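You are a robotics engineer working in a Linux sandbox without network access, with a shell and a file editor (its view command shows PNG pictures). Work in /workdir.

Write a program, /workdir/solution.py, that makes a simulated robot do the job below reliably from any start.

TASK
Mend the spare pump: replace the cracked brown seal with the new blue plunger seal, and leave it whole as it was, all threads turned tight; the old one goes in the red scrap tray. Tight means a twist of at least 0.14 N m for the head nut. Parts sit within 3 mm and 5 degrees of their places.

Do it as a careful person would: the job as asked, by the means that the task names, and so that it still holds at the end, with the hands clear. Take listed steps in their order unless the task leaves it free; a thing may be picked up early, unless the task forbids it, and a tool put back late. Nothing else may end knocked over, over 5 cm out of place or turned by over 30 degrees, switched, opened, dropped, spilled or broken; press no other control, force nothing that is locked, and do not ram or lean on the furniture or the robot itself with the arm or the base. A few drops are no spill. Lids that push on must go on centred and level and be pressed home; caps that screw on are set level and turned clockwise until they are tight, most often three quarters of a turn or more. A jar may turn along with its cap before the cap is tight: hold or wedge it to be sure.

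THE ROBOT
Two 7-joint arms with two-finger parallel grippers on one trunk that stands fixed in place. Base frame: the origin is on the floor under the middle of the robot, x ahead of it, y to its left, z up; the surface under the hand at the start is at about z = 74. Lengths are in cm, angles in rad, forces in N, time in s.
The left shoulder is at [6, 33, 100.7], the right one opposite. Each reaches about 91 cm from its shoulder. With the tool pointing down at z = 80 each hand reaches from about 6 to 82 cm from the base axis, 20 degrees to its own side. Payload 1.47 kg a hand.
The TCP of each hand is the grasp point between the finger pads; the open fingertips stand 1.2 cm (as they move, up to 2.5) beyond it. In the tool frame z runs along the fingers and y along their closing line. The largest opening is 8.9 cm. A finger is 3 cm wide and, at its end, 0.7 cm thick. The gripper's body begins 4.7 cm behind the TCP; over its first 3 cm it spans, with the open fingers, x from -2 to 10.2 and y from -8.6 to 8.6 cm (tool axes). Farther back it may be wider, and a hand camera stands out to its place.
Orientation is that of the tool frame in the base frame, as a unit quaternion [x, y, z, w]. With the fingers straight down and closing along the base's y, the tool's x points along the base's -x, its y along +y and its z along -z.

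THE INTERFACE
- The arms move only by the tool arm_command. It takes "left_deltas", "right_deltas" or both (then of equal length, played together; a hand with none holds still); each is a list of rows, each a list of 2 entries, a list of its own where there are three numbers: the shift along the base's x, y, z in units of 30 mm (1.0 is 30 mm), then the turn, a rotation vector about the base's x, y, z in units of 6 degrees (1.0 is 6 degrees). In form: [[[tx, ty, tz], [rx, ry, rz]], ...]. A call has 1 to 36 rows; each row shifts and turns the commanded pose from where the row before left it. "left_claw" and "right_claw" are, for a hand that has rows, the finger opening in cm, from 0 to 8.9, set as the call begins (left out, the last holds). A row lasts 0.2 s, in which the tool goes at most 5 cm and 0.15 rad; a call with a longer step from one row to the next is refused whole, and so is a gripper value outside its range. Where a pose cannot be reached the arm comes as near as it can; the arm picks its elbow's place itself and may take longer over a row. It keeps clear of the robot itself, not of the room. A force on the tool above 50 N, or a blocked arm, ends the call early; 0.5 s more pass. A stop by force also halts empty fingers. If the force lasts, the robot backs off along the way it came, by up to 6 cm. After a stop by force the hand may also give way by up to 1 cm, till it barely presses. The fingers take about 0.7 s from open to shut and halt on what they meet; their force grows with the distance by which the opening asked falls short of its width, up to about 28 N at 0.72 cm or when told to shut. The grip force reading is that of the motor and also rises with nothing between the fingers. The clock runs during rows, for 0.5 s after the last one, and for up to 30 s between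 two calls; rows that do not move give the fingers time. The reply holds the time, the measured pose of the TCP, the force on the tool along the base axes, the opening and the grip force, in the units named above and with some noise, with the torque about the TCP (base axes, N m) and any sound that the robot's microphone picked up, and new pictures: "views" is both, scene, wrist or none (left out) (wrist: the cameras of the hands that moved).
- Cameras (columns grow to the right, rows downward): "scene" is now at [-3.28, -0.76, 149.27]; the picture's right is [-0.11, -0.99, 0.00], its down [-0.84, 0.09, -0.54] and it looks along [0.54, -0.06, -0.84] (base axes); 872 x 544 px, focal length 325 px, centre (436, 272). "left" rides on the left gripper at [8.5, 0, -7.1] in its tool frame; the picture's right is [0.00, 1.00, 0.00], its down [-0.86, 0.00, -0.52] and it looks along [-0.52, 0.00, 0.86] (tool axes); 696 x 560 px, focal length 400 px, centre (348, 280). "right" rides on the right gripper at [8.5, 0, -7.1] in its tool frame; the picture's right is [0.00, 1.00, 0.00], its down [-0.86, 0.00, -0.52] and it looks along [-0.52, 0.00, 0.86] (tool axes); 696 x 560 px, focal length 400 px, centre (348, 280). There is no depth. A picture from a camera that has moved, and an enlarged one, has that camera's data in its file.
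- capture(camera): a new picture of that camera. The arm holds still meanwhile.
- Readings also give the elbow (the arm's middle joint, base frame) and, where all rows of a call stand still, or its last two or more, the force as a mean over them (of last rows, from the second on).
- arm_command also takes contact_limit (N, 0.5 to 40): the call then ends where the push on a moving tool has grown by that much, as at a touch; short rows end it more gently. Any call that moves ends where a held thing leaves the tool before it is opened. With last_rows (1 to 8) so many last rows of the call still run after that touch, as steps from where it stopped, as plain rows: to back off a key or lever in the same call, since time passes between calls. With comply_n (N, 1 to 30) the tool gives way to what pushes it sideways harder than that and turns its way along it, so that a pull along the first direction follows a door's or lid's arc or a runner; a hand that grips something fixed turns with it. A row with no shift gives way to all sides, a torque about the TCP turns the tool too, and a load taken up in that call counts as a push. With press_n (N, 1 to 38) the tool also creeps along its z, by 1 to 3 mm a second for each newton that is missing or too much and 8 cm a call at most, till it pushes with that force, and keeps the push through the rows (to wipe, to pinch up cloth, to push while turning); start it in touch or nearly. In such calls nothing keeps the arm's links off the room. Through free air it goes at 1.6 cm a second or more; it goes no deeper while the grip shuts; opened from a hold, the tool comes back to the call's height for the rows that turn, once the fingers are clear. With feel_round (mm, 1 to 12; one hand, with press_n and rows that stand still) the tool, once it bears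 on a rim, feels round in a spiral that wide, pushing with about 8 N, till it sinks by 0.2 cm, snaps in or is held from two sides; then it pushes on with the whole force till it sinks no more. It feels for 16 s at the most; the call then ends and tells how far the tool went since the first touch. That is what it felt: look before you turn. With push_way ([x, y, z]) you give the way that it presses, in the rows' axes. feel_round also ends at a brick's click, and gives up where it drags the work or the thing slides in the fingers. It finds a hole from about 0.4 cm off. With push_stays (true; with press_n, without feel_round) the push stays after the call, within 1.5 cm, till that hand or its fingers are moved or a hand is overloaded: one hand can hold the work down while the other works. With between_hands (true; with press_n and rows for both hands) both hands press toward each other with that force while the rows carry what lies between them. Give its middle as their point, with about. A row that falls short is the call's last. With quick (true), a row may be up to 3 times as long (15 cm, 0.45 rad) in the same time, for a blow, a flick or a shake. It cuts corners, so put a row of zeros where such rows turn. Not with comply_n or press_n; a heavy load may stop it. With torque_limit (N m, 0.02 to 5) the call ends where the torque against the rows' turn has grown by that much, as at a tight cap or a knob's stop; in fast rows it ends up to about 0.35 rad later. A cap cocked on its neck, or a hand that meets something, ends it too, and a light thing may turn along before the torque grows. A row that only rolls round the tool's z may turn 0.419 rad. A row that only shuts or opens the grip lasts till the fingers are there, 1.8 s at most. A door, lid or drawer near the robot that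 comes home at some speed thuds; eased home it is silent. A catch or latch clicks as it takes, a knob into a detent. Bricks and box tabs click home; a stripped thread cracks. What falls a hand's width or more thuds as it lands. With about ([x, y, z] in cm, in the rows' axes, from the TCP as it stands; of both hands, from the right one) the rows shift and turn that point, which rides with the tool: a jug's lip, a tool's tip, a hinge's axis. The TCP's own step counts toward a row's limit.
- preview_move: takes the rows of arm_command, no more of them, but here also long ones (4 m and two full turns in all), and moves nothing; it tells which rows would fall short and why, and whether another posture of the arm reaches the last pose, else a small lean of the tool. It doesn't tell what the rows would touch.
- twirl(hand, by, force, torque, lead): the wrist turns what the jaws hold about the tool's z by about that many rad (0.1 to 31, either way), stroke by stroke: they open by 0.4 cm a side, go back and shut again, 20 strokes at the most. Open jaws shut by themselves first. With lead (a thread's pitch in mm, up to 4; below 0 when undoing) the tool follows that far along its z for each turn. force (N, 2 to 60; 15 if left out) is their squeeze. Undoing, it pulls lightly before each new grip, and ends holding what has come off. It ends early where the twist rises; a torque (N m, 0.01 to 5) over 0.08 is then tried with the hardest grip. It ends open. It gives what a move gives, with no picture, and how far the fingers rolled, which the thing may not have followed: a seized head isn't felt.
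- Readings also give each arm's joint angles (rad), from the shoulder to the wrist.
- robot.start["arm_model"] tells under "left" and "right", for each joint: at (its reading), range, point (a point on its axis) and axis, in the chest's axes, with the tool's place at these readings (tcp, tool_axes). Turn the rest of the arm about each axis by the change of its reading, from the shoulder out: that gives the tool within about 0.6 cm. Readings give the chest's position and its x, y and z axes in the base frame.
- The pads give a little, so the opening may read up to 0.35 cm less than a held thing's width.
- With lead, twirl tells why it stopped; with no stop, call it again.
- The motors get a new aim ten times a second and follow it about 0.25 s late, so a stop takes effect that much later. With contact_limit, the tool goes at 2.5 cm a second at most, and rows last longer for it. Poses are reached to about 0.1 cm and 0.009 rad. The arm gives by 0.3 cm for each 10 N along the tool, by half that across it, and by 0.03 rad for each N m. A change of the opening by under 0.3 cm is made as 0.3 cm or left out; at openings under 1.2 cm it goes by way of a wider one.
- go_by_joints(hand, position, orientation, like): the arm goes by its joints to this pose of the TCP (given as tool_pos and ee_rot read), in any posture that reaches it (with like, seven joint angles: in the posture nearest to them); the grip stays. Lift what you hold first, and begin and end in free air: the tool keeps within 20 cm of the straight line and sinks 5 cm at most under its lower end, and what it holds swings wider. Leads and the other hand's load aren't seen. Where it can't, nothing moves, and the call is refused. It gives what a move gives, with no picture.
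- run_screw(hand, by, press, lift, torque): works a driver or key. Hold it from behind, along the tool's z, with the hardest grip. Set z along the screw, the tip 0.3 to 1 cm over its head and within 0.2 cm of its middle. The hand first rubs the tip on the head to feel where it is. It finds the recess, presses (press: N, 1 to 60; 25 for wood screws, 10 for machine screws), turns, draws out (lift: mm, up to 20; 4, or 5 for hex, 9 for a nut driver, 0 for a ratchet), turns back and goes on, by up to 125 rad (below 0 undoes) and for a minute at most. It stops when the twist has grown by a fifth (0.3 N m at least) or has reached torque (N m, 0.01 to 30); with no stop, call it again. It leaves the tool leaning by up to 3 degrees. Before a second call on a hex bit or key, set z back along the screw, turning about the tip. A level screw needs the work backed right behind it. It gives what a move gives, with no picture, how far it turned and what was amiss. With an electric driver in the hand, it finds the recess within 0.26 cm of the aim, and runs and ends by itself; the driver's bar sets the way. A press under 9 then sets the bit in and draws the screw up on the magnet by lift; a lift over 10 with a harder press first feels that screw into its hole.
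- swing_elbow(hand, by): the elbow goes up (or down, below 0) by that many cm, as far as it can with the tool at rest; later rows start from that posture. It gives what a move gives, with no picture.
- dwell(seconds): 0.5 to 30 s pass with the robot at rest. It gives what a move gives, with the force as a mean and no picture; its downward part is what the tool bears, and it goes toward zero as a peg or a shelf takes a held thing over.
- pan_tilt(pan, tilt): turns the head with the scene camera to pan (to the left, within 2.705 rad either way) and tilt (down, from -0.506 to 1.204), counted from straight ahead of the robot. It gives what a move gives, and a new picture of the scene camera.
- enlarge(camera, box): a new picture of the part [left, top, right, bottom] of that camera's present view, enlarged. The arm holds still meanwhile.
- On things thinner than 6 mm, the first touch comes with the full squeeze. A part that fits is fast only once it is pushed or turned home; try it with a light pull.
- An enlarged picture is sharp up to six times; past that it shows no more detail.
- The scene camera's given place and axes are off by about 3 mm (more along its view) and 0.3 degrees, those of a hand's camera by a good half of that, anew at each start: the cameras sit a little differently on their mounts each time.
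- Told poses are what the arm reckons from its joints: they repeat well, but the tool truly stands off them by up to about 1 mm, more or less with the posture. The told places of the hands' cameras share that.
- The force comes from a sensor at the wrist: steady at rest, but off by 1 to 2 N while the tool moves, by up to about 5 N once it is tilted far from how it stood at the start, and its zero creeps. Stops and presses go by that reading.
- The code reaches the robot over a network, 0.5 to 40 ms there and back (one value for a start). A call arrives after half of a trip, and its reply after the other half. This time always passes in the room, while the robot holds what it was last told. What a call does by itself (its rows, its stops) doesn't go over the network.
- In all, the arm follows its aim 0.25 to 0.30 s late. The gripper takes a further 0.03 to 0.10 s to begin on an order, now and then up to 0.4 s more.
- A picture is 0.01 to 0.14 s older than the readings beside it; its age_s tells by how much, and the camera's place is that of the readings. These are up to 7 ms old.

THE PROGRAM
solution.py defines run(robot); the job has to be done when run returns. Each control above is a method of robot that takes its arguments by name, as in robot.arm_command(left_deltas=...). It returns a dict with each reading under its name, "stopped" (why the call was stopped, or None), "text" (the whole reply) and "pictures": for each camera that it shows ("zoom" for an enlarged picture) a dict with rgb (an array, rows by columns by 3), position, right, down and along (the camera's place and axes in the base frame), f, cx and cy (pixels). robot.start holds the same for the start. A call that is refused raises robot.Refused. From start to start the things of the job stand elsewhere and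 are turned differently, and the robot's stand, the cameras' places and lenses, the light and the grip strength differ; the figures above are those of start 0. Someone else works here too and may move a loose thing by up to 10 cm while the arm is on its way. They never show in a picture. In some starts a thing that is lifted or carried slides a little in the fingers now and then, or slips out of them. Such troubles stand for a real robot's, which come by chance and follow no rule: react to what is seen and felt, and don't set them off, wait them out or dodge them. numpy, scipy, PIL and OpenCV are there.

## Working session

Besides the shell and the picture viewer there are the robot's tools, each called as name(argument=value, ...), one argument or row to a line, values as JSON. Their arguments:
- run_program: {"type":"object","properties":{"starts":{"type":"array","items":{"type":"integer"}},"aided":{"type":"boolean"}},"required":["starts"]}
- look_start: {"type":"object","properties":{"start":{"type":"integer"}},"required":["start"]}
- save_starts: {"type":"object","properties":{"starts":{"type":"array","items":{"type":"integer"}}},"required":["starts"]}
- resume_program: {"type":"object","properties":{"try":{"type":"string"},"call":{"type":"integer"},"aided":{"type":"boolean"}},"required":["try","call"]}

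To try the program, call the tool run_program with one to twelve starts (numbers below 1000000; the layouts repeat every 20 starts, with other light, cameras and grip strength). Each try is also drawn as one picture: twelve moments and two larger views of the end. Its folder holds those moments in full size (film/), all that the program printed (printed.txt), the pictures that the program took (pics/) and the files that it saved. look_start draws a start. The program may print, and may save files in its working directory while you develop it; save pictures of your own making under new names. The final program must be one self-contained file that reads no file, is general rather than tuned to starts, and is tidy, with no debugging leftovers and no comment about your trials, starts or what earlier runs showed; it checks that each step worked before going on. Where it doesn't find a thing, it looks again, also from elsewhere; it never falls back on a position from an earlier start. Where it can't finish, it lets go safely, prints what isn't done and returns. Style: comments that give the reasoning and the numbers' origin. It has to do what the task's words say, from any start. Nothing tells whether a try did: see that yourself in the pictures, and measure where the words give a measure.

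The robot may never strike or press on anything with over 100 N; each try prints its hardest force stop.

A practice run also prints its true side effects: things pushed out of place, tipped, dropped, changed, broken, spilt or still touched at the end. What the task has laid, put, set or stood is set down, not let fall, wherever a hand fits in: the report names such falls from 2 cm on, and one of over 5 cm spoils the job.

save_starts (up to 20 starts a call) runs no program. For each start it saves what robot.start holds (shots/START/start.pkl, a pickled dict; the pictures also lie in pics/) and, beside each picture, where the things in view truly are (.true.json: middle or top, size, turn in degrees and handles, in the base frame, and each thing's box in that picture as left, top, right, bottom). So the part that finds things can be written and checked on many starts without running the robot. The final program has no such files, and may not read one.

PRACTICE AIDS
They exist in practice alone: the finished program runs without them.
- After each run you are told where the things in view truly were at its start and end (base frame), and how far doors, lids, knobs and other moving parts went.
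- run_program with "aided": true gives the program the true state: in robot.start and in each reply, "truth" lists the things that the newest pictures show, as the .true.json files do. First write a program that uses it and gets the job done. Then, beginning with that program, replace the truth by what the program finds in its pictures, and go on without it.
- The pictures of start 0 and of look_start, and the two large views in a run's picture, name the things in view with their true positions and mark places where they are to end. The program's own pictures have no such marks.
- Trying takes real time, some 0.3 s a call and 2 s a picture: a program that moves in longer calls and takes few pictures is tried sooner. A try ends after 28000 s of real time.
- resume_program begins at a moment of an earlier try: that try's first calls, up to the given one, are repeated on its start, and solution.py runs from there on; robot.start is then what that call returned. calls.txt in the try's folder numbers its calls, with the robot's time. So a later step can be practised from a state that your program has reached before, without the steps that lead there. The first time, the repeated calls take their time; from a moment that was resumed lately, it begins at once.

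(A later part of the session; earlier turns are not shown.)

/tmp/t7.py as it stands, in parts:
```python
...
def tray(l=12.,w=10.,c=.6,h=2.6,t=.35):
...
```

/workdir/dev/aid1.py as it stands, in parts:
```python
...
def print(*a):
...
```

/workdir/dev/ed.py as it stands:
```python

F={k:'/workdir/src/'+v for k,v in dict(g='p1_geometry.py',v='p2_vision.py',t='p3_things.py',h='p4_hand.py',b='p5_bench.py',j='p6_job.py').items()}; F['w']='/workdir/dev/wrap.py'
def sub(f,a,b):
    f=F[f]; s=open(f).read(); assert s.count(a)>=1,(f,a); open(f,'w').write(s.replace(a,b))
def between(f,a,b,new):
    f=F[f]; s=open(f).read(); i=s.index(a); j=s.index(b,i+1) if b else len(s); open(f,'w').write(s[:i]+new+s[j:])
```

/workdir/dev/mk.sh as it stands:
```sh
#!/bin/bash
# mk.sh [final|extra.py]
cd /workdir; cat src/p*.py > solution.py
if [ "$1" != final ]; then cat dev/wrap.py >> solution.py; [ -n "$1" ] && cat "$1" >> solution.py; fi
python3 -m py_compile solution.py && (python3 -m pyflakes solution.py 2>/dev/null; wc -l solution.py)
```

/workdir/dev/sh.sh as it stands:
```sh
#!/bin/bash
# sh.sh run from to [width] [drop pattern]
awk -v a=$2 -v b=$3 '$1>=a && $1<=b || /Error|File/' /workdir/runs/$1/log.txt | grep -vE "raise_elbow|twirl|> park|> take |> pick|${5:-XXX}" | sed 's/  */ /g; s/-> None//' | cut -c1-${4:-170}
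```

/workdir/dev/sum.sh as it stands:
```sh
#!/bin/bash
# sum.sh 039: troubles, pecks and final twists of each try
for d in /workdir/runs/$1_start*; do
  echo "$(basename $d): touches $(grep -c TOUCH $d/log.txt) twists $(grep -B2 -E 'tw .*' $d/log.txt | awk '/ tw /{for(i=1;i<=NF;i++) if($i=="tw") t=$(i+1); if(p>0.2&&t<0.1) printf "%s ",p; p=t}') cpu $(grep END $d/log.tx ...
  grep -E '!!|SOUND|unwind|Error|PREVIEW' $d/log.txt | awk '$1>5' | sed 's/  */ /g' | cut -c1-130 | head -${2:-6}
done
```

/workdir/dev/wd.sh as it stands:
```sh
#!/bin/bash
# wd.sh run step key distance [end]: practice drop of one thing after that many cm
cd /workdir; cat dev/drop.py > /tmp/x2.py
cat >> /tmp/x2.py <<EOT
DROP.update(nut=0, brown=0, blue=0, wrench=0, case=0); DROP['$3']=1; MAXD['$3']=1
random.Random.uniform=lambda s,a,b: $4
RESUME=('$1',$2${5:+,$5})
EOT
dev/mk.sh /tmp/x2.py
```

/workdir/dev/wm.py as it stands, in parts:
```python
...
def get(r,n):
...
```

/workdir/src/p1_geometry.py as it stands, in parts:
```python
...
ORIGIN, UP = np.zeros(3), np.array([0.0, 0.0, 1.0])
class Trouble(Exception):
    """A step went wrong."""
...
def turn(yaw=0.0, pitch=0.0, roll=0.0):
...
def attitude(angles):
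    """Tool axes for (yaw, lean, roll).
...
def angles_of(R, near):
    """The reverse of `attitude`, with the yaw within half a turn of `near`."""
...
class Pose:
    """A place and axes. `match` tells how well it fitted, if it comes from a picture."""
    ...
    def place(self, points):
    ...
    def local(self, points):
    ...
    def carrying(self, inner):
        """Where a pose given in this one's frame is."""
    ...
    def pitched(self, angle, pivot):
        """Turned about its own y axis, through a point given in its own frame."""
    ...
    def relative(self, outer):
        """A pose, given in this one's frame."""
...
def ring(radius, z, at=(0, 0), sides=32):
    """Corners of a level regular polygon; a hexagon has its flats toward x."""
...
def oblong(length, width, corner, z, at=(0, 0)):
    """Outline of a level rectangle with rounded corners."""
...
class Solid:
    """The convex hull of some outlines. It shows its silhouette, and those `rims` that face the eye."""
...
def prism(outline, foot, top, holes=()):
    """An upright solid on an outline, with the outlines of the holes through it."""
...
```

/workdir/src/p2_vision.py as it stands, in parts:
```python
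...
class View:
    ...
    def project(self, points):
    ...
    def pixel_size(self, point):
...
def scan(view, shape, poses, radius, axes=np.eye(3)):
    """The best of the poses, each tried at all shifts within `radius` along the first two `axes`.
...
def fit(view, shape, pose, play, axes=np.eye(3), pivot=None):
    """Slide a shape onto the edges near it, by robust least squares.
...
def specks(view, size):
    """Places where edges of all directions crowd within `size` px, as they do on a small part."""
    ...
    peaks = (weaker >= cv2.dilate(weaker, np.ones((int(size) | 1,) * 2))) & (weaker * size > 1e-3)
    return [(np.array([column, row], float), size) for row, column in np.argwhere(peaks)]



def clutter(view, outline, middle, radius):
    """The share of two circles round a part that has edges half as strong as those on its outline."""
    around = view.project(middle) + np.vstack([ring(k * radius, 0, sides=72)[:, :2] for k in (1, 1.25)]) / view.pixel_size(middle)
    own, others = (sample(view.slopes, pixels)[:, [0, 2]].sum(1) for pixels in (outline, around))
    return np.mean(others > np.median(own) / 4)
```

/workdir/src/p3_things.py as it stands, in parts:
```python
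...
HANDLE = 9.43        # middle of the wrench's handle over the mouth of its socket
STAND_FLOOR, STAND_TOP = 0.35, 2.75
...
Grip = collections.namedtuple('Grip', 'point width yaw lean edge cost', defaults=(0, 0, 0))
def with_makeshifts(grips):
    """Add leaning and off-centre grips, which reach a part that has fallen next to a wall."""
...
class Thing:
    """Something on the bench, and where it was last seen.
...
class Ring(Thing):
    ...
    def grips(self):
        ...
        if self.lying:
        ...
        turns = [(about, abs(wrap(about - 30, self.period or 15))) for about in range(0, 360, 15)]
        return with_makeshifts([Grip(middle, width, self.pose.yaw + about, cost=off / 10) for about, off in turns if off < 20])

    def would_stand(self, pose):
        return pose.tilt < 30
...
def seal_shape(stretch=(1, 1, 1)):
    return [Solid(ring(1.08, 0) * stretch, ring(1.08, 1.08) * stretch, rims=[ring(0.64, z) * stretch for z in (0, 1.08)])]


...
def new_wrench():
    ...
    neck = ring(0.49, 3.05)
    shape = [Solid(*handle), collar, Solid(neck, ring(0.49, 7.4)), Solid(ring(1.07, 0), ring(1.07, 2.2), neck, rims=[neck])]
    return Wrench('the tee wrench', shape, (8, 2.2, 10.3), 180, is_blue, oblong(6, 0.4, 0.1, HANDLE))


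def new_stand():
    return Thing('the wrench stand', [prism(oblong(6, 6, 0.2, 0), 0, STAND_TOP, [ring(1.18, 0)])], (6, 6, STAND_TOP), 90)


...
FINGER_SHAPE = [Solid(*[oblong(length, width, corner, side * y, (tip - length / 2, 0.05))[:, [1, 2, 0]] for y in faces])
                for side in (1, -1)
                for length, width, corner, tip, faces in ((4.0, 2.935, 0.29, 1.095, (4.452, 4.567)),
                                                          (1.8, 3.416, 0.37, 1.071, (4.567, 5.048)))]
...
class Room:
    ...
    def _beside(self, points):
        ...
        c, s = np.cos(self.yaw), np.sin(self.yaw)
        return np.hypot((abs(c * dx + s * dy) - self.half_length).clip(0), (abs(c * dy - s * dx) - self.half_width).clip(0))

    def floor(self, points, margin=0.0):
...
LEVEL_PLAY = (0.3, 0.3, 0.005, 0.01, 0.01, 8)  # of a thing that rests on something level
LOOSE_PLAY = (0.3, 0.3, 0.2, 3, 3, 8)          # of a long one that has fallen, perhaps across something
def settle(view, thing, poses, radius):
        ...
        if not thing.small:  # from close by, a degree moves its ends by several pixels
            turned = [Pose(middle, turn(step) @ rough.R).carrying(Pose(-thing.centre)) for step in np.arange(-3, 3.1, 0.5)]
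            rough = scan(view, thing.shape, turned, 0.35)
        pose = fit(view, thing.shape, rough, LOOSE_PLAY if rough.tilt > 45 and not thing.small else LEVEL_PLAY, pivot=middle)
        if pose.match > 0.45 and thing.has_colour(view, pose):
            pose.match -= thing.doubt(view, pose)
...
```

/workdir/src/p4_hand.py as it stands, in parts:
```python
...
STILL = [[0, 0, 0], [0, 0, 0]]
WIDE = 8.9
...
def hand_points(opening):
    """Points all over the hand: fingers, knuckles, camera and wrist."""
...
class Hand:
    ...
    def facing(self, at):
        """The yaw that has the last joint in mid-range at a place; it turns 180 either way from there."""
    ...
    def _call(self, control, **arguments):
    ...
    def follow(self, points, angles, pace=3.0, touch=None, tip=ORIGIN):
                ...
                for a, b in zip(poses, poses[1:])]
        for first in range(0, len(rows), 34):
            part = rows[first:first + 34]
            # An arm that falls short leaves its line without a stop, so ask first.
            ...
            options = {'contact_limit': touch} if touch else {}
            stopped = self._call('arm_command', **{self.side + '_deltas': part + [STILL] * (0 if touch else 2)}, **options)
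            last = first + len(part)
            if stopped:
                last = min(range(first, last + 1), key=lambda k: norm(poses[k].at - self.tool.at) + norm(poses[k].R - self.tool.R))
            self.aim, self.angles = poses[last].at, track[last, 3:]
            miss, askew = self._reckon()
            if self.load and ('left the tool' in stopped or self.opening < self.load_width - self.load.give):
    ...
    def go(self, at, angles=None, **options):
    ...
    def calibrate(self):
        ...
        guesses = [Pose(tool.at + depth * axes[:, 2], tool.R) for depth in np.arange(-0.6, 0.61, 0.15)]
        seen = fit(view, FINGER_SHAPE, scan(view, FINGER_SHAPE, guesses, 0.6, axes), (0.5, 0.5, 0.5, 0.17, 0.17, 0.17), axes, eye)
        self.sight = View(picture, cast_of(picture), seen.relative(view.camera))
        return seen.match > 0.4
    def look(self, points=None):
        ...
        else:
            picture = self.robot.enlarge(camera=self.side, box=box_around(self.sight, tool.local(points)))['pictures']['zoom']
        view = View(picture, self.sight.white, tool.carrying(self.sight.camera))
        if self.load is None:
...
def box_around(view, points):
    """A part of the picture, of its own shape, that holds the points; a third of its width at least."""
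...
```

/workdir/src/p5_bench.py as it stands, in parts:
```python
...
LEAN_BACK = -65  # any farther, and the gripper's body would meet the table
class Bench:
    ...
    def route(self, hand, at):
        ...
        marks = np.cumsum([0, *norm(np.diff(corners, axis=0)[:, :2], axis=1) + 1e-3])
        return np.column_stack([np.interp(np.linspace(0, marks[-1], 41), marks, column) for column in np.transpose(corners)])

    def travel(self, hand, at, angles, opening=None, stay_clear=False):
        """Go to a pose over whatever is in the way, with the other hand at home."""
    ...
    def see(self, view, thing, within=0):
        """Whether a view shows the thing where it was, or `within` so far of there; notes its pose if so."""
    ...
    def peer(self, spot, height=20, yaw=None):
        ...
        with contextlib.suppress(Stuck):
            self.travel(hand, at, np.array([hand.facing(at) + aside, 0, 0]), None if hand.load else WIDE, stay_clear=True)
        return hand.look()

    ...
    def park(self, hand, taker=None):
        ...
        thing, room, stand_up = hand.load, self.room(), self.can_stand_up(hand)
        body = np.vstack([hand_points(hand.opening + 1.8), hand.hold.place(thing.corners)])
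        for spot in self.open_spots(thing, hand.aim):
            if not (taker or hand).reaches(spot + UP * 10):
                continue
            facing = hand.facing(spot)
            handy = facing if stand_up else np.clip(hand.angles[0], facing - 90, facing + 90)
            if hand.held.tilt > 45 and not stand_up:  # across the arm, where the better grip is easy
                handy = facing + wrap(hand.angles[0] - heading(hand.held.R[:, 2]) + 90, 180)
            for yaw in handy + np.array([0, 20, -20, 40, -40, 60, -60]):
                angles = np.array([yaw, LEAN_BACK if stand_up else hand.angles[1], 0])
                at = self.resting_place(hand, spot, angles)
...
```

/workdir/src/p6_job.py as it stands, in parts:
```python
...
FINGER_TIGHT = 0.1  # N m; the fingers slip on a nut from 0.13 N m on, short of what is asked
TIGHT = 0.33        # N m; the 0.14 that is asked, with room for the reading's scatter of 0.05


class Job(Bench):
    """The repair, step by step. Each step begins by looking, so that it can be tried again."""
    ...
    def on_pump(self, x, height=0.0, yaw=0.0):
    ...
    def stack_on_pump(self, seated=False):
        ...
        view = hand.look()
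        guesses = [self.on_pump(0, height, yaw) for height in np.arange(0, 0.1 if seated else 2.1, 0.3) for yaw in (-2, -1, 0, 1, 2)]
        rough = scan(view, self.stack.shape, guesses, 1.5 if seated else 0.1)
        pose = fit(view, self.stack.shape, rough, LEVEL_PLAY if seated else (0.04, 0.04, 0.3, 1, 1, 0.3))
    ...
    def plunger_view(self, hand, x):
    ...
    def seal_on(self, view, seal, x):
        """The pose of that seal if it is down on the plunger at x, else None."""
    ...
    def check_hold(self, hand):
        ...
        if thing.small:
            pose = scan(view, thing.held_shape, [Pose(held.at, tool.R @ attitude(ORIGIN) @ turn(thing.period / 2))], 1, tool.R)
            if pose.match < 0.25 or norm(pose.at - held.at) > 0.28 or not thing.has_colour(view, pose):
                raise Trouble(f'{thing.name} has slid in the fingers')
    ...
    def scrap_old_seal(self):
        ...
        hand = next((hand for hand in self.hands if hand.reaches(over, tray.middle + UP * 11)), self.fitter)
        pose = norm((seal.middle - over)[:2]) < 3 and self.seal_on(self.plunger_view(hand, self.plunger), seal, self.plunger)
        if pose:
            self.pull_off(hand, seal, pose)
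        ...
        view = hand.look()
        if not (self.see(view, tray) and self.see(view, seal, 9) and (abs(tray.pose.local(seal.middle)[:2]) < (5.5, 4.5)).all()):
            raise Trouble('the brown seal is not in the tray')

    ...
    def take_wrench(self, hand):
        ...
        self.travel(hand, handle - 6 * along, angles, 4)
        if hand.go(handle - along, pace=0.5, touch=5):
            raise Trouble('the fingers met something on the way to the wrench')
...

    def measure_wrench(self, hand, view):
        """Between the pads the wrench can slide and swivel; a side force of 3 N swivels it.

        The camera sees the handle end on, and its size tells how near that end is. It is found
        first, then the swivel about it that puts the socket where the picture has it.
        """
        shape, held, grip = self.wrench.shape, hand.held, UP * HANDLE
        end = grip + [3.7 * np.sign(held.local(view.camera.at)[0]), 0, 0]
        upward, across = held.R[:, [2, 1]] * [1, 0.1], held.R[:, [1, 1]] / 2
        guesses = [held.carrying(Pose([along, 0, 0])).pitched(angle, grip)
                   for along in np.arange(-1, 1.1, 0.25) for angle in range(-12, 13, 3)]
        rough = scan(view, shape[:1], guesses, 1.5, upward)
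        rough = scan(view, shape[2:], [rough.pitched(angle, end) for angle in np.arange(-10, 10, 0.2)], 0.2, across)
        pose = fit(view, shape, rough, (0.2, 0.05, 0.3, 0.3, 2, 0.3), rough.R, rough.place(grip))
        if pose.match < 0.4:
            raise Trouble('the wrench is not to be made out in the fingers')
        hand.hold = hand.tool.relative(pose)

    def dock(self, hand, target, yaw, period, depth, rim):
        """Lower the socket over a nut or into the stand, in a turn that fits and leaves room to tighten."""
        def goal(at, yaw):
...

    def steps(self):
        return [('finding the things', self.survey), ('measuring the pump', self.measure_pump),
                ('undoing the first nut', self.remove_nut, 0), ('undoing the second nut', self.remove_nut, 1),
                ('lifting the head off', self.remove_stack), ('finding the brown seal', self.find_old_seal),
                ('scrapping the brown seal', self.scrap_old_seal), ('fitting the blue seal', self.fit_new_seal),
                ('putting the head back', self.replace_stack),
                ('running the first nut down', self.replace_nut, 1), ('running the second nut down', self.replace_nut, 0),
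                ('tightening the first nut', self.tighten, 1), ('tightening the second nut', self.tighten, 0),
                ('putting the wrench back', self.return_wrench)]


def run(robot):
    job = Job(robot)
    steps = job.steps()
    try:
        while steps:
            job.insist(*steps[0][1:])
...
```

```bash
cd /workdir; cat > /tmp/e.py <<'E'
exec(open('/workdir/dev/ed.py').read())
between('j','    def measure_wrench','    def dock','''    def measure_wrench(self, hand, view):
        """Between the pads the wrench can sag and swivel; a side force of 3 N swivels it.

        The camera sees the handle end on. That end is found first, then the swivel about it that
        puts the socket where the picture has it. A slide toward the camera hardly shows, so after
        more than a small sag the wrench has to be taken afresh.
        """
        shape, held, grip = self.wrench.shape, hand.held, UP * HANDLE
        end = grip + [3.7 * np.sign(held.local(view.camera.at)[0]), 0, 0]
        upward, across = held.R[:, [2, 1]] * [1, 0.1], held.R[:, [1, 1]] / 2
        rough = scan(view, shape[:1], [held.pitched(angle, grip) for angle in range(-6, 7, 3)], 1.5, upward)
        rough = scan(view, shape[2:], [rough.pitched(angle, end) for angle in np.arange(-10, 10, 0.2)], 0.2, across)
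        pose = fit(view, shape, rough, (0.03, 0.05, 0.3, 0.3, 2, 0.3), rough.R, rough.place(grip))
        if pose.match < 0.4:
            raise Trouble('the wrench is not to be made out in the fingers')
        hand.hold = hand.tool.relative(pose)
        if norm(hand.hold.place(grip) - [0, 0, HANDLE_DEPTH]) > 0.6:
            raise Trouble('the wrench has slid in the fingers')

''')
sub('j','if hand.go(handle - along, pace=0.5, touch=5):','if hand.go(handle - HANDLE_DEPTH * along, pace=0.5, touch=5):')
sub('j','''TIGHT = 0.33        # N m; the 0.14 that is asked, with room for the reading's scatter of 0.05
''','''TIGHT = 0.33        # N m; the 0.14 that is asked, with room for the reading's scatter of 0.05
HANDLE_DEPTH = 1.0  # the wrench's handle goes this far beyond the TCP, to clear the gripper's body
''')
sub('b','''        body = np.vstack([hand_points(hand.opening + 1.8), hand.hold.place(thing.corners)])
''','''        body = np.vstack([hand_points(hand.opening + 1.8), hand.hold.place(thing.corners)])
        lean = LEAN_BACK if stand_up else hand.angles[1]
        if not thing.small and hand.held.tilt < 20:  # level it, in case it has swivelled between the pads
            lean = angles_of(hand.hold.R.T, 0)[1]
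''')
sub('b','angles = np.array([yaw, LEAN_BACK if stand_up else hand.angles[1], 0])','angles = np.array([yaw, lean, 0])')
E
python3 /tmp/e.py; cat > /tmp/t.py <<'E'
exec(open('/workdir/dev/wm.py').read())
class H: pass
class J: wrench=W
A=[]; t=time.time()
for r,n in cases:
    v,tool,held=get(r,n); s=np.sign(held.local(v.camera.at)[0])
    h=H(); h.held=held; h.tool=tool
    try: Job.measure_wrench(J,h,v)
    except Trouble as e: print(r,n,e,h.hold.place(UP*HANDLE))
    A.append(norm(h.hold.place(UP*HANDLE)-[0,0,1]))
print(np.sort(A)[::-1][:40],np.median(A))
E
timeout 500 python3 /tmp/t.py; grep -n "ck11\|== step 11" runs/041_start200/log.txt
```

```text
039_start102 35 the wrench has slid in the fingers [ 0.65 -0.01  1.66]
039_start102 36 the wrench has slid in the fingers [ 0.65 -0.02  1.64]
039_start102 37 the wrench has slid in the fingers [ 0.67 -0.02  1.64]
041_start200 30 the wrench has slid in the fingers [ 0.83 -0.08  1.97]
041_start200 31 the wrench has slid in the fingers [0.84 0.01 1.95]
041_start200 32 the wrench has slid in the fingers [ 0.85 -0.02  1.92]
041_start200 33 the wrench has slid in the fingers [ 0.85 -0.02  1.92]
[1.28 1.27 1.25 1.25 0.92 0.92 0.91 0.34 0.34 0.34 0.33 0.33 0.32 0.3  0.29 0.29 0.29 0.28 0.27 0.26 0.25 0.24 0.22 0.19 0.19 0.19 0.18 0.18 0.18 0.18 0.17 0.16 0.16
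 0.14 0.14 0.14 0.13 0.13 0.13 0.13] 0.09032468496308035
127:  930  == step 11 call 268
```

```bash
cd /workdir; grep -n "HANDLE_DEPTH\|has slid\|level it" src/*.py | cut -c1-140; echo "RESUME=('041_start200',11)" > /tmp/x.py; dev/mk.sh /tmp/x.py
```

```text
src/p5_bench.py:348:        if not thing.small and hand.held.tilt < 20:  # level it, in case it has swivelled between the pads
src/p6_job.py:5:HANDLE_DEPTH = 1.0  # the wrench's handle goes this far beyond the TCP, to clear the gripper's body
src/p6_job.py:82:        """Look whether the load has slid in the fingers. Till it has, its pose as taken is the more exact."""
src/p6_job.py:88:                raise Trouble(f'{thing.name} has slid in the fingers')
src/p6_job.py:132:            # What stays just short of its goal is there, and has slid down in the fingers.
src/p6_job.py:355:        if hand.go(handle - HANDLE_DEPTH * along, pace=0.5, touch=5):
src/p6_job.py:376:        if norm(hand.hold.place(grip) - [0, 0, HANDLE_DEPTH]) > 0.6:
src/p6_job.py:377:            raise Trouble('the wrench has slid in the fingers')
1830 solution.py
```

resume_program(
  try="041_start200",
  call=268,
)

```text
start 200: the program ran to its end; ended at 1088 s after 117 calls; force stops 0; side effects: none; picture: runs/042_start200/film.png
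truly, at the start (base frame, cm): blue plunger seal middle [39.6, 17.8, 74.5], turned -154.0 degrees; seal case middle [56.5, 15.0, 83.4], turned -90.0 degrees; brass pump head middle [56.5, 15.0, 86.2], turned -90.0 degrees; head nut middle [56.5, 20.6, 87.8], turned -90.0 degrees; head nut middle [56.5, 9.4, 87.8], turned -90.0 degrees; red scrap tray top [39.8, -14.2, 74.4], turned -171.0 degrees; tee socket wrench middle [57.0, -18.0, 79.5], turned -90.0 degrees; red scrap tray middle [39.8, -14.2, 75.3], turned -171.0 degrees
truly, at the end (base frame, cm): blue plunger seal middle [56.5, 12.9, 82.3], turned -156.0 degrees; seal case middle [56.4, 15.0, 83.4], turned -90.0 degrees; brass pump head middle [56.4, 15.0, 86.2], turned -90.0 degrees; head nut middle [56.5, 20.6, 87.8], turned -50.0 degrees; head nut middle [56.5, 9.4, 87.8], turned -172.0 degrees; cracked brown seal middle [39.8, -14.2, 74.9], turned -87.0 degrees; red scrap tray top [39.8, -14.2, 74.4], turned -171.0 degrees
The pump is mended.
```

```bash
cd /workdir; dev/sh.sh 042_start200 940 1100 150 " \. " | head -40
```

```text
 940 find_wrench R -> True P[ 56.96 -18.01 74. ] y90.0 t0.0 m0.93 P[ 56.96 -18.01 74.35] y90.1 t0.5 m0.00
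 951 shut_on R wrench [ 57.05 -18.03 83.78] 1.60  hold P[6.07 0. 8.23] y180.0 t39.6 m0.00 open 1.60
 954 > dock R nut 17.05 60 0 1.60
 960 !! measure_wrench Trouble('the wrench has slid in the fingers')
 960 > regroup the wrench has slid in the fingers
 960 > set_down R [35.48 8.9 74. ] [144.87 34.22 0. ]
 973 > tighten 1
 973 > take_wrench R
 979 find_wrench R -> False P[ 57.02 -18.01 74. ] y89.8 t0.0 m0.96 P[35.56 8.95 73.55] y144.9 t0.1 m0.62
 979 > recover_wrench R
 979 > hunt wrench
 985 see v5 wrench 60 -> True P[35.88 8.81 74. ] y145.7 t0.0 m0.70
 997 shut_on R wrench [35.88 8.81 83.43] 1.60  hold P[ 5.95 -0. 8.27] y-180.0 t40.1 m0.70 open 1.60
 999 > dock R nut 17.05 60 0 1.60
 1004 measure_wrench R v6  hold P[ 5.97 -0.02 8.36] y179.8 t40.0 m0.79 open 1.60
 1006 > ease_down R P[56.47 9.32 87. ] y76.8 t0.0 m0.00 1.60 0.05
 1022 == step 12 call 332
 1022 > tighten 0
 1022 > dock R nut 14.07 60 0 1.60
 1024 measure_wrench R v7  hold P[5.92 0.04 8.44] y179.6 t39.6 m0.76 open 1.60
 1027 > ease_down R P[56.46 20.47 87. ] y75.3 t0.0 m0.00 1.60 0.05
 1045 == step 13 call 353
 1045 > return_wrench
 1045 > dock R stand 89.77 180 0.35 2.40
 1052 measure_wrench R v8  hold P[5.86 0.04 8.5 ] y179.4 t39.2 m0.76 open 1.60
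 1054 > ease_down R P[ 56.97 -18.02 74.35] y90.0 t0.0 m0.00 2.40 0.05
 1082 find_wrench R -> True P[ 57.02 -18. 74. ] y89.9 t0.0 m0.96 P[ 57.02 -18. 74.35] y89.5 t0.6 m0.00
 1088 END cpu 14
```

```bash
cd /workdir; dev/mk.sh final; cat > dev/unused.py <<'E'
import ast,re,collections
s=open('/workdir/solution.py').read(); t=ast.parse(s)
uses=collections.Counter()
for n in ast.walk(t):
    if isinstance(n,ast.Name) and isinstance(n.ctx,ast.Load): uses[n.id]+=1
    if isinstance(n,ast.Attribute) and isinstance(n.ctx,ast.Load): uses[n.attr]+=1
for n in ast.walk(t):
    if isinstance(n,(ast.FunctionDef,ast.ClassDef)) and not uses[n.name] and n.name not in('run','__init__'): print('unused def',n.name)
    if isinstance(n,ast.Attribute) and isinstance(n.ctx,ast.Store) and not uses[n.attr]: print('unused attr',n.attr)
    if isinstance(n,ast.FunctionDef):
        loads={m.id for m in ast.walk(n) if isinstance(m,ast.Name) and isinstance(m.ctx,ast.Load)}
        for m in ast.walk(n):
            if isinstance(m,ast.Name) and isinstance(m.ctx,ast.Store) and m.id not in loads and m.id!='_': print('unused var',n.name,m.id)
        for a in n.args.args:
            if a.arg not in loads and a.arg!='self': print('unused arg',n.name,a.arg)
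for n in t.body:
    if isinstance(n,ast.Assign):
        for m in ast.walk(n.targets[0]):
            if isinstance(m,ast.Name) and not uses[m.id]: print('unused const',m.id)
    if isinstance(n,(ast.Import,ast.ImportFrom)):
        for a in n.names:
            if not uses[a.asname or a.name]: print('unused import',a.name)
L=s.split('\n'); print('long',[(i+1,len(l)) for i,l in enumerate(L) if len(l)>120])
print('blank3',[i for i in range(len(L)-2) if not(L[i]or L[i+1]or L[i+2])])
E
python3 dev/unused.py; sed -n 72,92p src/p5_bench.py
```

```text
1722 solution.py
unused arg is_blue g
unused arg is_red b
unused arg is_brass r
unused arg is_steel g
unused arg doubt view
unused arg doubt pose
long [(318, 130), (444, 127), (483, 122), (526, 124), (531, 121), (576, 124), (605, 123), (607, 125), (786, 123), (789, 131), (835, 130), (846, 126), (917, 125), (1024, 122), (1202, 122), (1260, 133), (1313, 127), (1436, 125), (1454, 129), (1707, 122)]
blank3 [312]

    def glide(self, hand, at, angles):
        body = hand_points(hand.opening)
        path, turns = self.route(hand, at), np.linspace(hand.angles, angles, 41)
        if hand.load:
            body = np.vstack([body, hand.hold.place(hand.load.corners)])
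            path[1:-1, 2] = TABLE
        heights = np.array([self.headroom(hand, *station, body)[2] for station in zip(path, turns)])
        # One hump at most, with slopes, so that the lagging arm doesn't cut its corners by much.
        heights = np.minimum(np.maximum.accumulate(heights), np.maximum.accumulate(heights[::-1])[::-1])
        way = np.cumsum([0, *norm(np.diff(path[:, :2], axis=0), axis=1) + 0.15 * norm(turns[1] - turns[0])])
        path[:, 2] = (heights - (4 if hand.load else 1.5) * abs(way - way[:, None])).max(1)
        if path[0, 2] > hand.aim[2] + 0.3:
            hand.go(path[0])
        hand.follow(path, turns)

    def retire(self, hand):
        if norm(hand.aim - hand.home[0]) > 1:
            self.travel(hand, *hand.home)

    # ----- finding
```

```bash
cd /workdir; cat > /tmp/e.py <<'E'
exec(open('/workdir/dev/ed.py').read())
sub('v','''np.argwhere(peaks)]



def clutter''','''np.argwhere(peaks)]


def clutter''')
sub('v','''    around = view.project(middle) + np.vstack([ring(k * radius, 0, sides=72)[:, :2] for k in (1, 1.25)]) / view.pixel_size(middle)
''','''    circles = np.vstack([ring(k * radius, 0, sides=72)[:, :2] for k in (1, 1.25)])
    around = view.project(middle) + circles / view.pixel_size(middle)
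''')
sub('t','''        return with_makeshifts([Grip(middle, width, self.pose.yaw + about, cost=off / 10) for about, off in turns if off < 20])
''','''        return with_makeshifts([Grip(middle, width, self.pose.yaw + about, cost=off / 10)
                                for about, off in turns if off < 20])
''')
sub('t','''    return [Solid(ring(1.08, 0) * stretch, ring(1.08, 1.08) * stretch, rims=[ring(0.64, z) * stretch for z in (0, 1.08)])]
''','''    outside, bore = ([ring(radius, z) * stretch for z in (0, 1.08)] for radius in (1.08, 0.64))
    return [Solid(*outside, rims=bore)]
''')
sub('t','''    shape = [Solid(*handle), collar, Solid(neck, ring(0.49, 7.4)), Solid(ring(1.07, 0), ring(1.07, 2.2), neck, rims=[neck])]
''','''    socket = Solid(ring(1.07, 0), ring(1.07, 2.2), neck, rims=[neck])
    shape = [Solid(*handle), collar, Solid(neck, ring(0.49, 7.4)), socket]
''')
sub('t','''    return Thing('the wrench stand', [prism(oblong(6, 6, 0.2, 0), 0, STAND_TOP, [ring(1.18, 0)])], (6, 6, STAND_TOP), 90)
''','''    shape = [prism(oblong(6, 6, 0.2, 0), 0, STAND_TOP, [ring(1.18, 0)])]
    return Thing('the wrench stand', shape, (6, 6, STAND_TOP), 90)
''')
sub('t','''        return np.hypot((abs(c * dx + s * dy) - self.half_length).clip(0), (abs(c * dy - s * dx) - self.half_width).clip(0))
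''','''        along, across = abs(c * dx + s * dy) - self.half_length, abs(c * dy - s * dx) - self.half_width
        return np.hypot(along.clip(0), across.clip(0))
''')
sub('t','''            turned = [Pose(middle, turn(step) @ rough.R).carrying(Pose(-thing.centre)) for step in np.arange(-3, 3.1, 0.5)]
''','''            turned = [Pose(middle, turn(step) @ rough.R).carrying(Pose(-thing.centre))
                      for step in np.arange(-3, 3.1, 0.5)]
''')
sub('t','''        pose = fit(view, thing.shape, rough, LOOSE_PLAY if rough.tilt > 45 and not thing.small else LEVEL_PLAY, pivot=middle)
''','''        play = LOOSE_PLAY if rough.tilt > 45 and not thing.small else LEVEL_PLAY
        pose = fit(view, thing.shape, rough, play, pivot=middle)
''')
sub('h','''            stopped = self._call('arm_command', **{self.side + '_deltas': part + [STILL] * (0 if touch else 2)}, **options)
            last = first + len(part)
            if stopped:
                last = min(range(first, last + 1), key=lambda k: norm(poses[k].at - self.tool.at) + norm(poses[k].R - self.tool.R))
''','''            wait = [] if touch else [STILL] * 2  # the arm follows its aim 0.3 s late
            stopped = self._call('arm_command', **{self.side + '_deltas': part + wait}, **options)
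            last, tool = first + len(part), self.tool
            if stopped:
                last = min(range(first, last + 1), key=lambda k: norm(poses[k].at - tool.at) + norm(poses[k].R - tool.R))
''')
sub('h','''        for first in range(0, len(rows), 34):
''','''        for first in range(0, len(rows), 34):  # a call takes 36
''')
sub('h','''                last = min(range(first, last + 1), key=lambda k: norm(poses[k].at - tool.at) + norm(poses[k].R - tool.R))
''','''                last = min(range(first, last + 1),
                           key=lambda k: norm(poses[k].at - tool.at) + norm(poses[k].R - tool.R))
''')
sub('h','''        seen = fit(view, FINGER_SHAPE, scan(view, FINGER_SHAPE, guesses, 0.6, axes), (0.5, 0.5, 0.5, 0.17, 0.17, 0.17), axes, eye)
''','''        rough = scan(view, FINGER_SHAPE, guesses, 0.6, axes)
        seen = fit(view, FINGER_SHAPE, rough, (0.5, 0.5, 0.5, 0.17, 0.17, 0.17), axes, eye)  # its told axes are good
''')
sub('h','''            picture = self.robot.enlarge(camera=self.side, box=box_around(self.sight, tool.local(points)))['pictures']['zoom']
''','''            box = box_around(self.sight, tool.local(points))
            picture = self.robot.enlarge(camera=self.side, box=box)['pictures']['zoom']
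''')
sub('b','''        return np.column_stack([np.interp(np.linspace(0, marks[-1], 41), marks, column) for column in np.transpose(corners)])
''','''        stations = np.linspace(0, marks[-1], 41)
        return np.column_stack([np.interp(stations, marks, column) for column in np.transpose(corners)])
''')
sub('b','''            self.travel(hand, at, np.array([hand.facing(at) + aside, 0, 0]), None if hand.load else WIDE, stay_clear=True)
''','''            angles = np.array([hand.facing(at) + aside, 0, 0])
            self.travel(hand, at, angles, None if hand.load else WIDE, stay_clear=True)
''')
sub('b','''            if hand.held.tilt > 45 and not stand_up:''','''            if hand.held.tilt > 45 and not stand_up:''')
sub('j','''        guesses = [self.on_pump(0, height, yaw) for height in np.arange(0, 0.1 if seated else 2.1, 0.3) for yaw in (-2, -1, 0, 1, 2)]
''','''        heights = [0] if seated else np.arange(0, 2.1, 0.3)  # a seal that is not home holds it up
        guesses = [self.on_pump(0, height, yaw) for height in heights for yaw in (-2, -1, 0, 1, 2)]
''')
sub('j','''            pose = scan(view, thing.held_shape, [Pose(held.at, tool.R @ attitude(ORIGIN) @ turn(thing.period / 2))], 1, tool.R)
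''','''            square = Pose(held.at, tool.R @ attitude(ORIGIN) @ turn(thing.period / 2))
            pose = scan(view, thing.held_shape, [square], 1, tool.R)
''')
sub('j','''        pose = norm((seal.middle - over)[:2]) < 3 and self.seal_on(self.plunger_view(hand, self.plunger), seal, self.plunger)
''','''        on_pump = norm((seal.middle - over)[:2]) < 3
        pose = on_pump and self.seal_on(self.plunger_view(hand, self.plunger), seal, self.plunger)
''')
sub('j','''        if not (self.see(view, tray) and self.see(view, seal, 9) and (abs(tray.pose.local(seal.middle)[:2]) < (5.5, 4.5)).all()):
''','''        seen = self.see(view, tray) and self.see(view, seal, 9)
        if not seen or (abs(tray.pose.local(seal.middle)[:2]) > tray.size[:2] / 2 - 0.5).any():
''')
E
python3 /tmp/e.py; dev/mk.sh final; python3 dev/unused.py | tail -2; awk 'length>120{print FILENAME": "$0}' src/*.py
```

```text
1739 solution.py
long [(1215, 122), (1724, 122)]
blank3 []
src/p5_bench.py:         return sorted(spots, key=lambda spot: norm((spot - near)[:2]) + 0.5 * pump.local(spot)[0] * (thing is self.stack))
src/p6_job.py:                 ('running the first nut down', self.replace_nut, 1), ('running the second nut down', self.replace_nut, 0),
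```

```bash
cd /workdir; cat > /tmp/e.py <<'E'
exec(open('/workdir/dev/ed.py').read())
sub('b','''        return sorted(spots, key=lambda spot: norm((spot - near)[:2]) + 0.5 * pump.local(spot)[0] * (thing is self.stack))
''','''        outward = 0.5 if thing is self.stack else 0
        return sorted(spots, key=lambda spot: norm((spot - near)[:2]) + outward * pump.local(spot)[0])
''')
between('j','    def steps(self):','\n\ndef run','''    def steps(self):
        return [('finding the things', self.survey),
                ('measuring the pump', self.measure_pump),
                ('undoing the first nut', self.remove_nut, 0),
                ('undoing the second nut', self.remove_nut, 1),
                ('lifting the head off', self.remove_stack),
                ('finding the brown seal', self.find_old_seal),
                ('scrapping the brown seal', self.scrap_old_seal),
                ('fitting the blue seal', self.fit_new_seal),
                ('putting the head back', self.replace_stack),
                ('running the first nut down', self.replace_nut, 1),
                ('running the second nut down', self.replace_nut, 0),
                ('tightening the first nut', self.tighten, 1),
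                ('tightening the second nut', self.tighten, 0),
                ('putting the wrench back', self.return_wrench)]
''')
E
python3 /tmp/e.py; dev/mk.sh; python3 - <<'E'
import re
s=open('/workdir/dev/sum.sh').read()
s=s.replace("'!!|SOUND|unwind|Error|PREVIEW'","'!!|SOUND|Error|PREVIEW'")
open('/workdir/dev/sum.sh','w').write(s)
E
```

```text
1853 solution.py
```

run_program(
  starts=[212,213,214,215,216,217,218,219,300,301,302,303],
)

```text
start 212: the program ran to its end; ended at 1055 s after 331 calls; force stops 0; side effects: none; picture: runs/043_start212/film.png
truly, at the start (base frame, cm): blue plunger seal middle [37.0, -6.0, 74.5], turned 177.0 degrees; seal case middle [56.5, 0.0, 83.4], turned -90.0 degrees; brass pump head middle [56.5, 0.0, 86.2], turned -90.0 degrees; head nut middle [56.5, 5.6, 87.8], turned -90.0 degrees; head nut middle [56.5, -5.6, 87.8], turned -90.0 degrees; red scrap tray top [38.8, -23.3, 74.4], turned -177.0 degrees; tee socket wrench middle [57.0, -33.0, 79.5], turned -90.0 degrees; red scrap tray middle [38.8, -23.3, 75.3], turned -177.0 degrees
truly, at the end (base frame, cm): seal case middle [56.5, 0.1, 83.4], turned -90.0 degrees; brass pump head middle [56.5, 0.1, 86.2], turned -90.0 degrees; head nut middle [56.5, 5.6, 87.8], turned -117.0 degrees; head nut middle [56.5, -5.6, 87.8], turned -173.0 degrees; cracked brown seal middle [38.8, -23.3, 74.9], turned -90.0 degrees; red scrap tray top [38.8, -23.3, 74.4], turned -177.0 degrees; red scrap tray middle [38.8, -23.3, 75.3], turned -177.0 degrees; tee socket wrench middle [57.0, -33.0, 79.5], turned -90.0 degrees
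The pump is mended.

start 213: the program ran to its end; ended at 1027 s after 330 calls; force stops 0; side effects: none; picture: runs/043_start213/film.png
truly, at the start (base frame, cm): blue plunger seal middle [38.1, 4.9, 74.5], turned -115.0 degrees; seal case middle [51.5, 10.0, 83.4], turned -90.0 degrees; brass pump head middle [51.5, 10.0, 86.2], turned -90.0 degrees; head nut middle [51.5, 15.6, 87.8], turned -90.0 degrees; head nut middle [51.5, 4.4, 87.8], turned -90.0 degrees; red scrap tray top [33.2, -16.1, 74.4], turned -109.0 degrees; tee socket wrench middle [52.0, -23.0, 79.5], turned -90.0 degrees; red scrap tray middle [33.2, -16.1, 75.3], turned -109.0 degrees; pump leaflet middle [71.4, 1.1, 87.3], turned -88.0 degrees
truly, at the end (base frame, cm): seal case middle [51.5, 10.0, 83.4], turned -90.0 degrees; brass pump head middle [51.5, 10.0, 86.2], turned -90.0 degrees; head nut middle [51.5, 15.6, 87.8], turned -172.0 degrees; head nut middle [51.5, 4.4, 87.8], turned -172.0 degrees; cracked brown seal middle [33.2, -16.0, 74.9], turned -82.0 degrees; red scrap tray top [33.2, -16.1, 74.4], turned -109.0 degrees; tee socket wrench middle [52.0, -23.1, 79.5], turned -90.0 degrees
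The pump is mended.

start 214: the program ran to its end; ended at 1216 s after 443 calls; force stops 0; side effects: none; picture: runs/043_start214/film.png
truly, at the start (base frame, cm): blue plunger seal middle [38.9, -32.3, 74.5], turned -98.0 degrees; seal case middle [46.5, 0.0, 83.4], turned -90.0 degrees; brass pump head middle [46.5, 0.0, 86.2], turned -90.0 degrees; head nut middle [46.5, 5.6, 87.8], turned -90.0 degrees; head nut middle [46.5, -5.6, 87.8], turned -90.0 degrees; red scrap tray top [28.4, -10.2, 74.4], turned 147.0 degrees; tee socket wrench middle [47.0, -33.0, 79.5], turned -90.0 degrees; red scrap tray middle [28.4, -10.2, 75.3], turned 147.0 degrees; pump leaflet middle [70.8, 4.7, 87.3], turned -85.0 degrees
truly, at the end (base frame, cm): seal case middle [46.5, 0.0, 83.4], turned -90.0 degrees; brass pump head middle [46.5, 0.0, 86.2], turned -90.0 degrees; head nut middle [46.5, 5.6, 87.8], turned 72.0 degrees; head nut middle [46.5, -5.6, 87.8], turned -169.0 degrees; cracked brown seal middle [28.4, -10.2, 74.9], turned -89.0 degrees; red scrap tray top [28.4, -10.2, 74.4], turned 147.0 degrees; tee socket wrench middle [47.0, -33.1, 79.5], turned -90.0 degrees
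The pump is mended.

start 215: the program ran to its end; ended at 1062 s after 353 calls; force stops 0; side effects: none; picture: runs/043_start215/film.png
truly, at the start (base frame, cm): blue plunger seal middle [37.7, 15.5, 74.5], turned -90.0 degrees; seal case middle [51.5, 15.0, 83.4], turned -90.0 degrees; brass pump head middle [51.5, 15.0, 86.2], turned -90.0 degrees; head nut middle [51.5, 20.6, 87.8], turned -90.0 degrees; head nut middle [51.5, 9.4, 87.8], turned -90.0 degrees; red scrap tray top [33.0, -7.8, 74.4], turned -134.0 degrees; red scrap tray middle [33.0, -7.8, 75.3], turned -134.0 degrees; tee socket wrench middle [52.0, -18.0, 79.5], turned -90.0 degrees
truly, at the end (base frame, cm): seal case middle [51.5, 15.0, 83.4], turned -90.0 degrees; brass pump head middle [51.5, 15.0, 86.2], turned -90.0 degrees; head nut middle [51.5, 20.6, 87.8], turned -50.0 degrees; head nut middle [51.5, 9.4, 87.8], turned -172.0 degrees; cracked brown seal middle [33.1, -7.8, 74.9], turned -89.0 degrees; red scrap tray top [33.0, -7.8, 74.4], turned -134.0 degrees
The pump is mended.

start 216: the program ran to its end; ended at 1056 s after 350 calls; force stops 0; side effects: none; picture: runs/043_start216/film.png
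truly, at the start (base frame, cm): blue plunger seal middle [33.3, -14.2, 74.5], turned -14.0 degrees; seal case middle [46.5, 10.0, 83.4], turned -90.0 degrees; brass pump head middle [46.5, 10.0, 86.2], turned -90.0 degrees; head nut middle [46.5, 15.6, 87.8], turned -90.0 degrees; head nut middle [46.5, 4.4, 87.8], turned -90.0 degrees; red scrap tray top [31.0, -26.0, 74.4], turned -90.0 degrees; tee socket wrench middle [47.0, -23.0, 79.5], turned -90.0 degrees; red scrap tray middle [31.0, -26.0, 75.3], turned -90.0 degrees; pump leaflet middle [70.1, 12.6, 87.3], turned -92.0 degrees
truly, at the end (base frame, cm): seal case middle [46.5, 10.0, 83.4], turned -90.0 degrees; brass pump head middle [46.5, 10.1, 86.2], turned -90.0 degrees; head nut middle [46.5, 15.6, 87.8], turned -113.0 degrees; head nut middle [46.5, 4.4, 87.8], turned -176.0 degrees; cracked brown seal middle [31.1, -26.1, 74.9], turned -90.0 degrees; red scrap tray top [31.0, -26.1, 74.4], turned -90.0 degrees; red scrap tray middle [31.0, -26.1, 75.3], turned -90.0 degrees; tee socket wrench middle [47.0, -23.1, 79.5], turned -90.0 degrees
The pump is mended.

start 217: the program ran to its end; ended at 1076 s after 370 calls; force stops 0; side effects: none; picture: runs/043_start217/film.png
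truly, at the start (base frame, cm): blue plunger seal middle [37.0, -8.4, 74.5], turned 68.0 degrees; seal case middle [46.5, 0.0, 83.4], turned -90.0 degrees; brass pump head middle [46.5, 0.0, 86.2], turned -90.0 degrees; head nut middle [46.5, 5.6, 87.8], turned -90.0 degrees; head nut middle [46.5, -5.6, 87.8], turned -90.0 degrees; red scrap tray top [27.4, -23.5, 74.4], turned 170.0 degrees; tee socket wrench middle [47.0, -33.0, 79.5], turned -90.0 degrees; red scrap tray middle [27.4, -23.5, 75.3], turned 170.0 degrees; pump leaflet middle [69.0, -7.8, 87.3], turned -89.0 degrees
truly, at the end (base frame, cm): seal case middle [46.5, 0.0, 83.4], turned -90.0 degrees; brass pump head middle [46.5, 0.1, 86.2], turned -90.0 degrees; head nut middle [46.5, 5.6, 87.8], turned -121.0 degrees; head nut middle [46.5, -5.6, 87.8], turned -178.0 degrees; cracked brown seal middle [27.4, -23.5, 74.9], turned -89.0 degrees; red scrap tray top [27.4, -23.5, 74.4], turned 170.0 degrees; tee socket wrench middle [47.0, -33.1, 79.5], turned -90.0 degrees; red scrap tray middle [27.4, -23.5, 75.3], turned 170.0 degrees
The pump is mended.

start 218: the program ran to its end; ended at 1042 s after 344 calls; force stops 0; side effects: none; picture: runs/043_start218/film.png
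truly, at the start (base frame, cm): blue plunger seal middle [42.4, -21.0, 74.5], turned -146.0 degrees; seal case middle [56.5, 10.0, 83.4], turned -90.0 degrees; brass pump head middle [56.5, 10.0, 86.2], turned -90.0 degrees; head nut middle [56.5, 15.6, 87.8], turned -90.0 degrees; head nut middle [56.5, 4.4, 87.8], turned -90.0 degrees; red scrap tray top [34.7, -2.9, 74.4], turned -83.0 degrees; tee socket wrench middle [57.0, -23.0, 79.5], turned -90.0 degrees; red scrap tray middle [34.7, -2.9, 75.3], turned -83.0 degrees
truly, at the end (base frame, cm): seal case middle [56.5, 10.0, 83.4], turned -90.0 degrees; brass pump head middle [56.5, 10.0, 86.2], turned -90.0 degrees; head nut middle [56.5, 15.6, 87.8], turned -116.0 degrees; head nut middle [56.5, 4.4, 87.8], turned -179.0 degrees; cracked brown seal middle [34.7, -3.0, 74.9], turned -87.0 degrees; red scrap tray top [34.7, -2.9, 74.4], turned -83.0 degrees
The pump is mended.

start 219: the program ran to its end; ended at 1017 s after 331 calls; force stops 0; side effects: none; picture: runs/043_start219/film.png
truly, at the start (base frame, cm): blue plunger seal middle [35.6, -4.0, 74.5], turned -109.0 degrees; seal case middle [46.5, 15.0, 83.4], turned -90.0 degrees; brass pump head middle [46.5, 15.0, 86.2], turned -90.0 degrees; head nut middle [46.5, 20.6, 87.8], turned -90.0 degrees; head nut middle [46.5, 9.4, 87.8], turned -90.0 degrees; red scrap tray top [31.2, -16.6, 74.4], turned 12.0 degrees; tee socket wrench middle [47.0, -18.0, 79.5], turned -90.0 degrees; red scrap tray middle [31.2, -16.6, 75.3], turned 12.0 degrees; pump leaflet middle [70.1, 1.5, 87.3], turned -84.0 degrees
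truly, at the end (base frame, cm): seal case middle [46.6, 15.0, 83.4], turned -90.0 degrees; brass pump head middle [46.5, 15.0, 86.2], turned -90.0 degrees; head nut middle [46.5, 20.6, 87.8], turned -111.0 degrees; head nut middle [46.5, 9.4, 87.8], turned -171.0 degrees; cracked brown seal middle [31.4, -16.6, 74.9], turned -90.0 degrees; red scrap tray top [31.2, -16.6, 74.4], turned 12.0 degrees; tee socket wrench middle [47.0, -18.1, 79.5], turned -89.0 degrees
The pump is mended.

start 300: the program ran to its end; ended at 1037 s after 337 calls; force stops 0; side effects: none; picture: runs/043_start300/film.png
truly, at the start (base frame, cm): blue plunger seal middle [39.6, 17.8, 74.5], turned -154.0 degrees; seal case middle [56.5, 15.0, 83.4], turned -90.0 degrees; brass pump head middle [56.5, 15.0, 86.2], turned -90.0 degrees; head nut middle [56.5, 20.6, 87.8], turned -90.0 degrees; head nut middle [56.5, 9.4, 87.8], turned -90.0 degrees; red scrap tray top [39.8, -14.2, 74.4], turned -171.0 degrees; tee socket wrench middle [57.0, -18.0, 79.5], turned -90.0 degrees; red scrap tray middle [39.8, -14.2, 75.3], turned -171.0 degrees
truly, at the end (base frame, cm): seal case middle [56.5, 15.0, 83.4], turned -90.0 degrees; brass pump head middle [56.5, 15.0, 86.2], turned -90.0 degrees; head nut middle [56.5, 20.6, 87.8], turned -115.0 degrees; head nut middle [56.5, 9.4, 87.8], turned -173.0 degrees; cracked brown seal middle [39.8, -14.2, 74.9], turned -90.0 degrees; red scrap tray top [39.8, -14.2, 74.4], turned -171.0 degrees
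The pump is mended.

start 301: the program ran to its end; ended at 1116 s after 377 calls; force stops 0; side effects: none; picture: runs/043_start301/film.png
truly, at the start (base frame, cm): blue plunger seal middle [50.5, -11.0, 74.5], turned 66.0 degrees; seal case middle [61.5, 0.0, 83.4], turned -90.0 degrees; brass pump head middle [61.5, 0.0, 86.2], turned -90.0 degrees; head nut middle [61.5, 5.6, 87.8], turned -90.0 degrees; head nut middle [61.5, -5.6, 87.8], turned -90.0 degrees; red scrap tray top [46.0, -36.0, 74.4], turned -90.0 degrees; red scrap tray middle [46.0, -36.0, 75.3], turned -90.0 degrees; tee socket wrench middle [62.0, -33.0, 79.5], turned -90.0 degrees
truly, at the end (base frame, cm): seal case middle [61.5, 0.0, 83.4], turned -90.0 degrees; brass pump head middle [61.5, 0.0, 86.2], turned -90.0 degrees; head nut middle [61.5, 5.6, 87.8], turned -109.0 degrees; head nut middle [61.5, -5.6, 87.8], turned -170.0 degrees; cracked brown seal middle [46.0, -36.1, 74.9], turned -126.0 degrees; red scrap tray top [46.0, -36.0, 74.4], turned -90.0 degrees; red scrap tray middle [46.0, -36.0, 75.3], turned -90.0 degrees
The pump is mended.

start 302: the program ran to its end; ended at 1042 s after 328 calls; force stops 0; side effects: none; picture: runs/043_start302/film.png
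truly, at the start (base frame, cm): blue plunger seal middle [42.0, -14.3, 74.5], turned -37.0 degrees; seal case middle [56.5, 10.0, 83.4], turned -90.0 degrees; brass pump head middle [56.5, 10.0, 86.2], turned -90.0 degrees; head nut middle [56.5, 15.6, 87.8], turned -90.0 degrees; head nut middle [56.5, 4.4, 87.8], turned -90.0 degrees; red scrap tray top [41.8, 7.3, 74.4], turned 47.0 degrees; tee socket wrench middle [57.0, -23.0, 79.5], turned -90.0 degrees; red scrap tray middle [41.8, 7.3, 75.3], turned 47.0 degrees
truly, at the end (base frame, cm): seal case middle [56.5, 10.1, 83.4], turned -90.0 degrees; brass pump head middle [56.5, 10.1, 86.2], turned -90.0 degrees; head nut middle [56.5, 15.6, 87.8], turned -117.0 degrees; head nut middle [56.5, 4.4, 87.8], turned -169.0 degrees; cracked brown seal middle [41.8, 7.3, 74.9], turned -89.0 degrees; red scrap tray top [41.8, 7.3, 74.4], turned 47.0 degrees
The pump is mended.

start 303: the program ran to its end; ended at 1100 s after 391 calls; force stops 0; side effects: none; picture: runs/043_start303/film.png
truly, at the start (base frame, cm): blue plunger seal middle [50.8, 8.1, 74.5], turned 165.0 degrees; seal case middle [61.5, 15.0, 83.4], turned -90.0 degrees; brass pump head middle [61.5, 15.0, 86.2], turned -90.0 degrees; head nut middle [61.5, 20.6, 87.8], turned -90.0 degrees; head nut middle [61.5, 9.4, 87.8], turned -90.0 degrees; red scrap tray top [46.0, -21.0, 74.4], turned -90.0 degrees; red scrap tray middle [46.0, -21.0, 75.3], turned -90.0 degrees; tee socket wrench middle [62.0, -18.0, 79.5], turned -90.0 degrees
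truly, at the end (base frame, cm): seal case middle [61.6, 14.9, 83.4], turned -90.0 degrees; brass pump head middle [61.6, 14.9, 86.2], turned -90.0 degrees; head nut middle [61.5, 20.6, 87.8], turned -50.0 degrees; head nut middle [61.5, 9.4, 87.8], turned -112.0 degrees; cracked brown seal middle [46.0, -21.0, 74.9], turned -89.0 degrees; red scrap tray top [46.0, -21.0, 74.4], turned -90.0 degrees
The pump is mended.
```

```bash
cd /workdir; dev/sum.sh 043 | grep -B1 "^ " | grep -v "^--"
```

```text
043_start214: touches 17 twists 0.39 0.33  cpu 50
 213 !! set_down Dropped('a head nut slipped out of the fingers')
 830 SOUND ['heard: thud']
 830 !! replace_nut Dropped('a head nut slipped out of the fingers')
043_start217: touches 13 twists 0.44 0.43  cpu 33
 756 !! shut_on Trouble('the fingers did not shut on a head nut')
043_start301: touches 12 twists 0.29 0.22  cpu 35
 602 SOUND ['heard: thud']
 602 !! replace_nut Dropped('a head nut slipped out of the fingers')
043_start303: touches 16 twists 0.44 0.42  cpu 29
 212 !! set_down Dropped('a head nut slipped out of the fingers')
```

```bash
cd /workdir; dev/wd.sh 032_start11 4 case 24 9
```

```text
1884 solution.py
```

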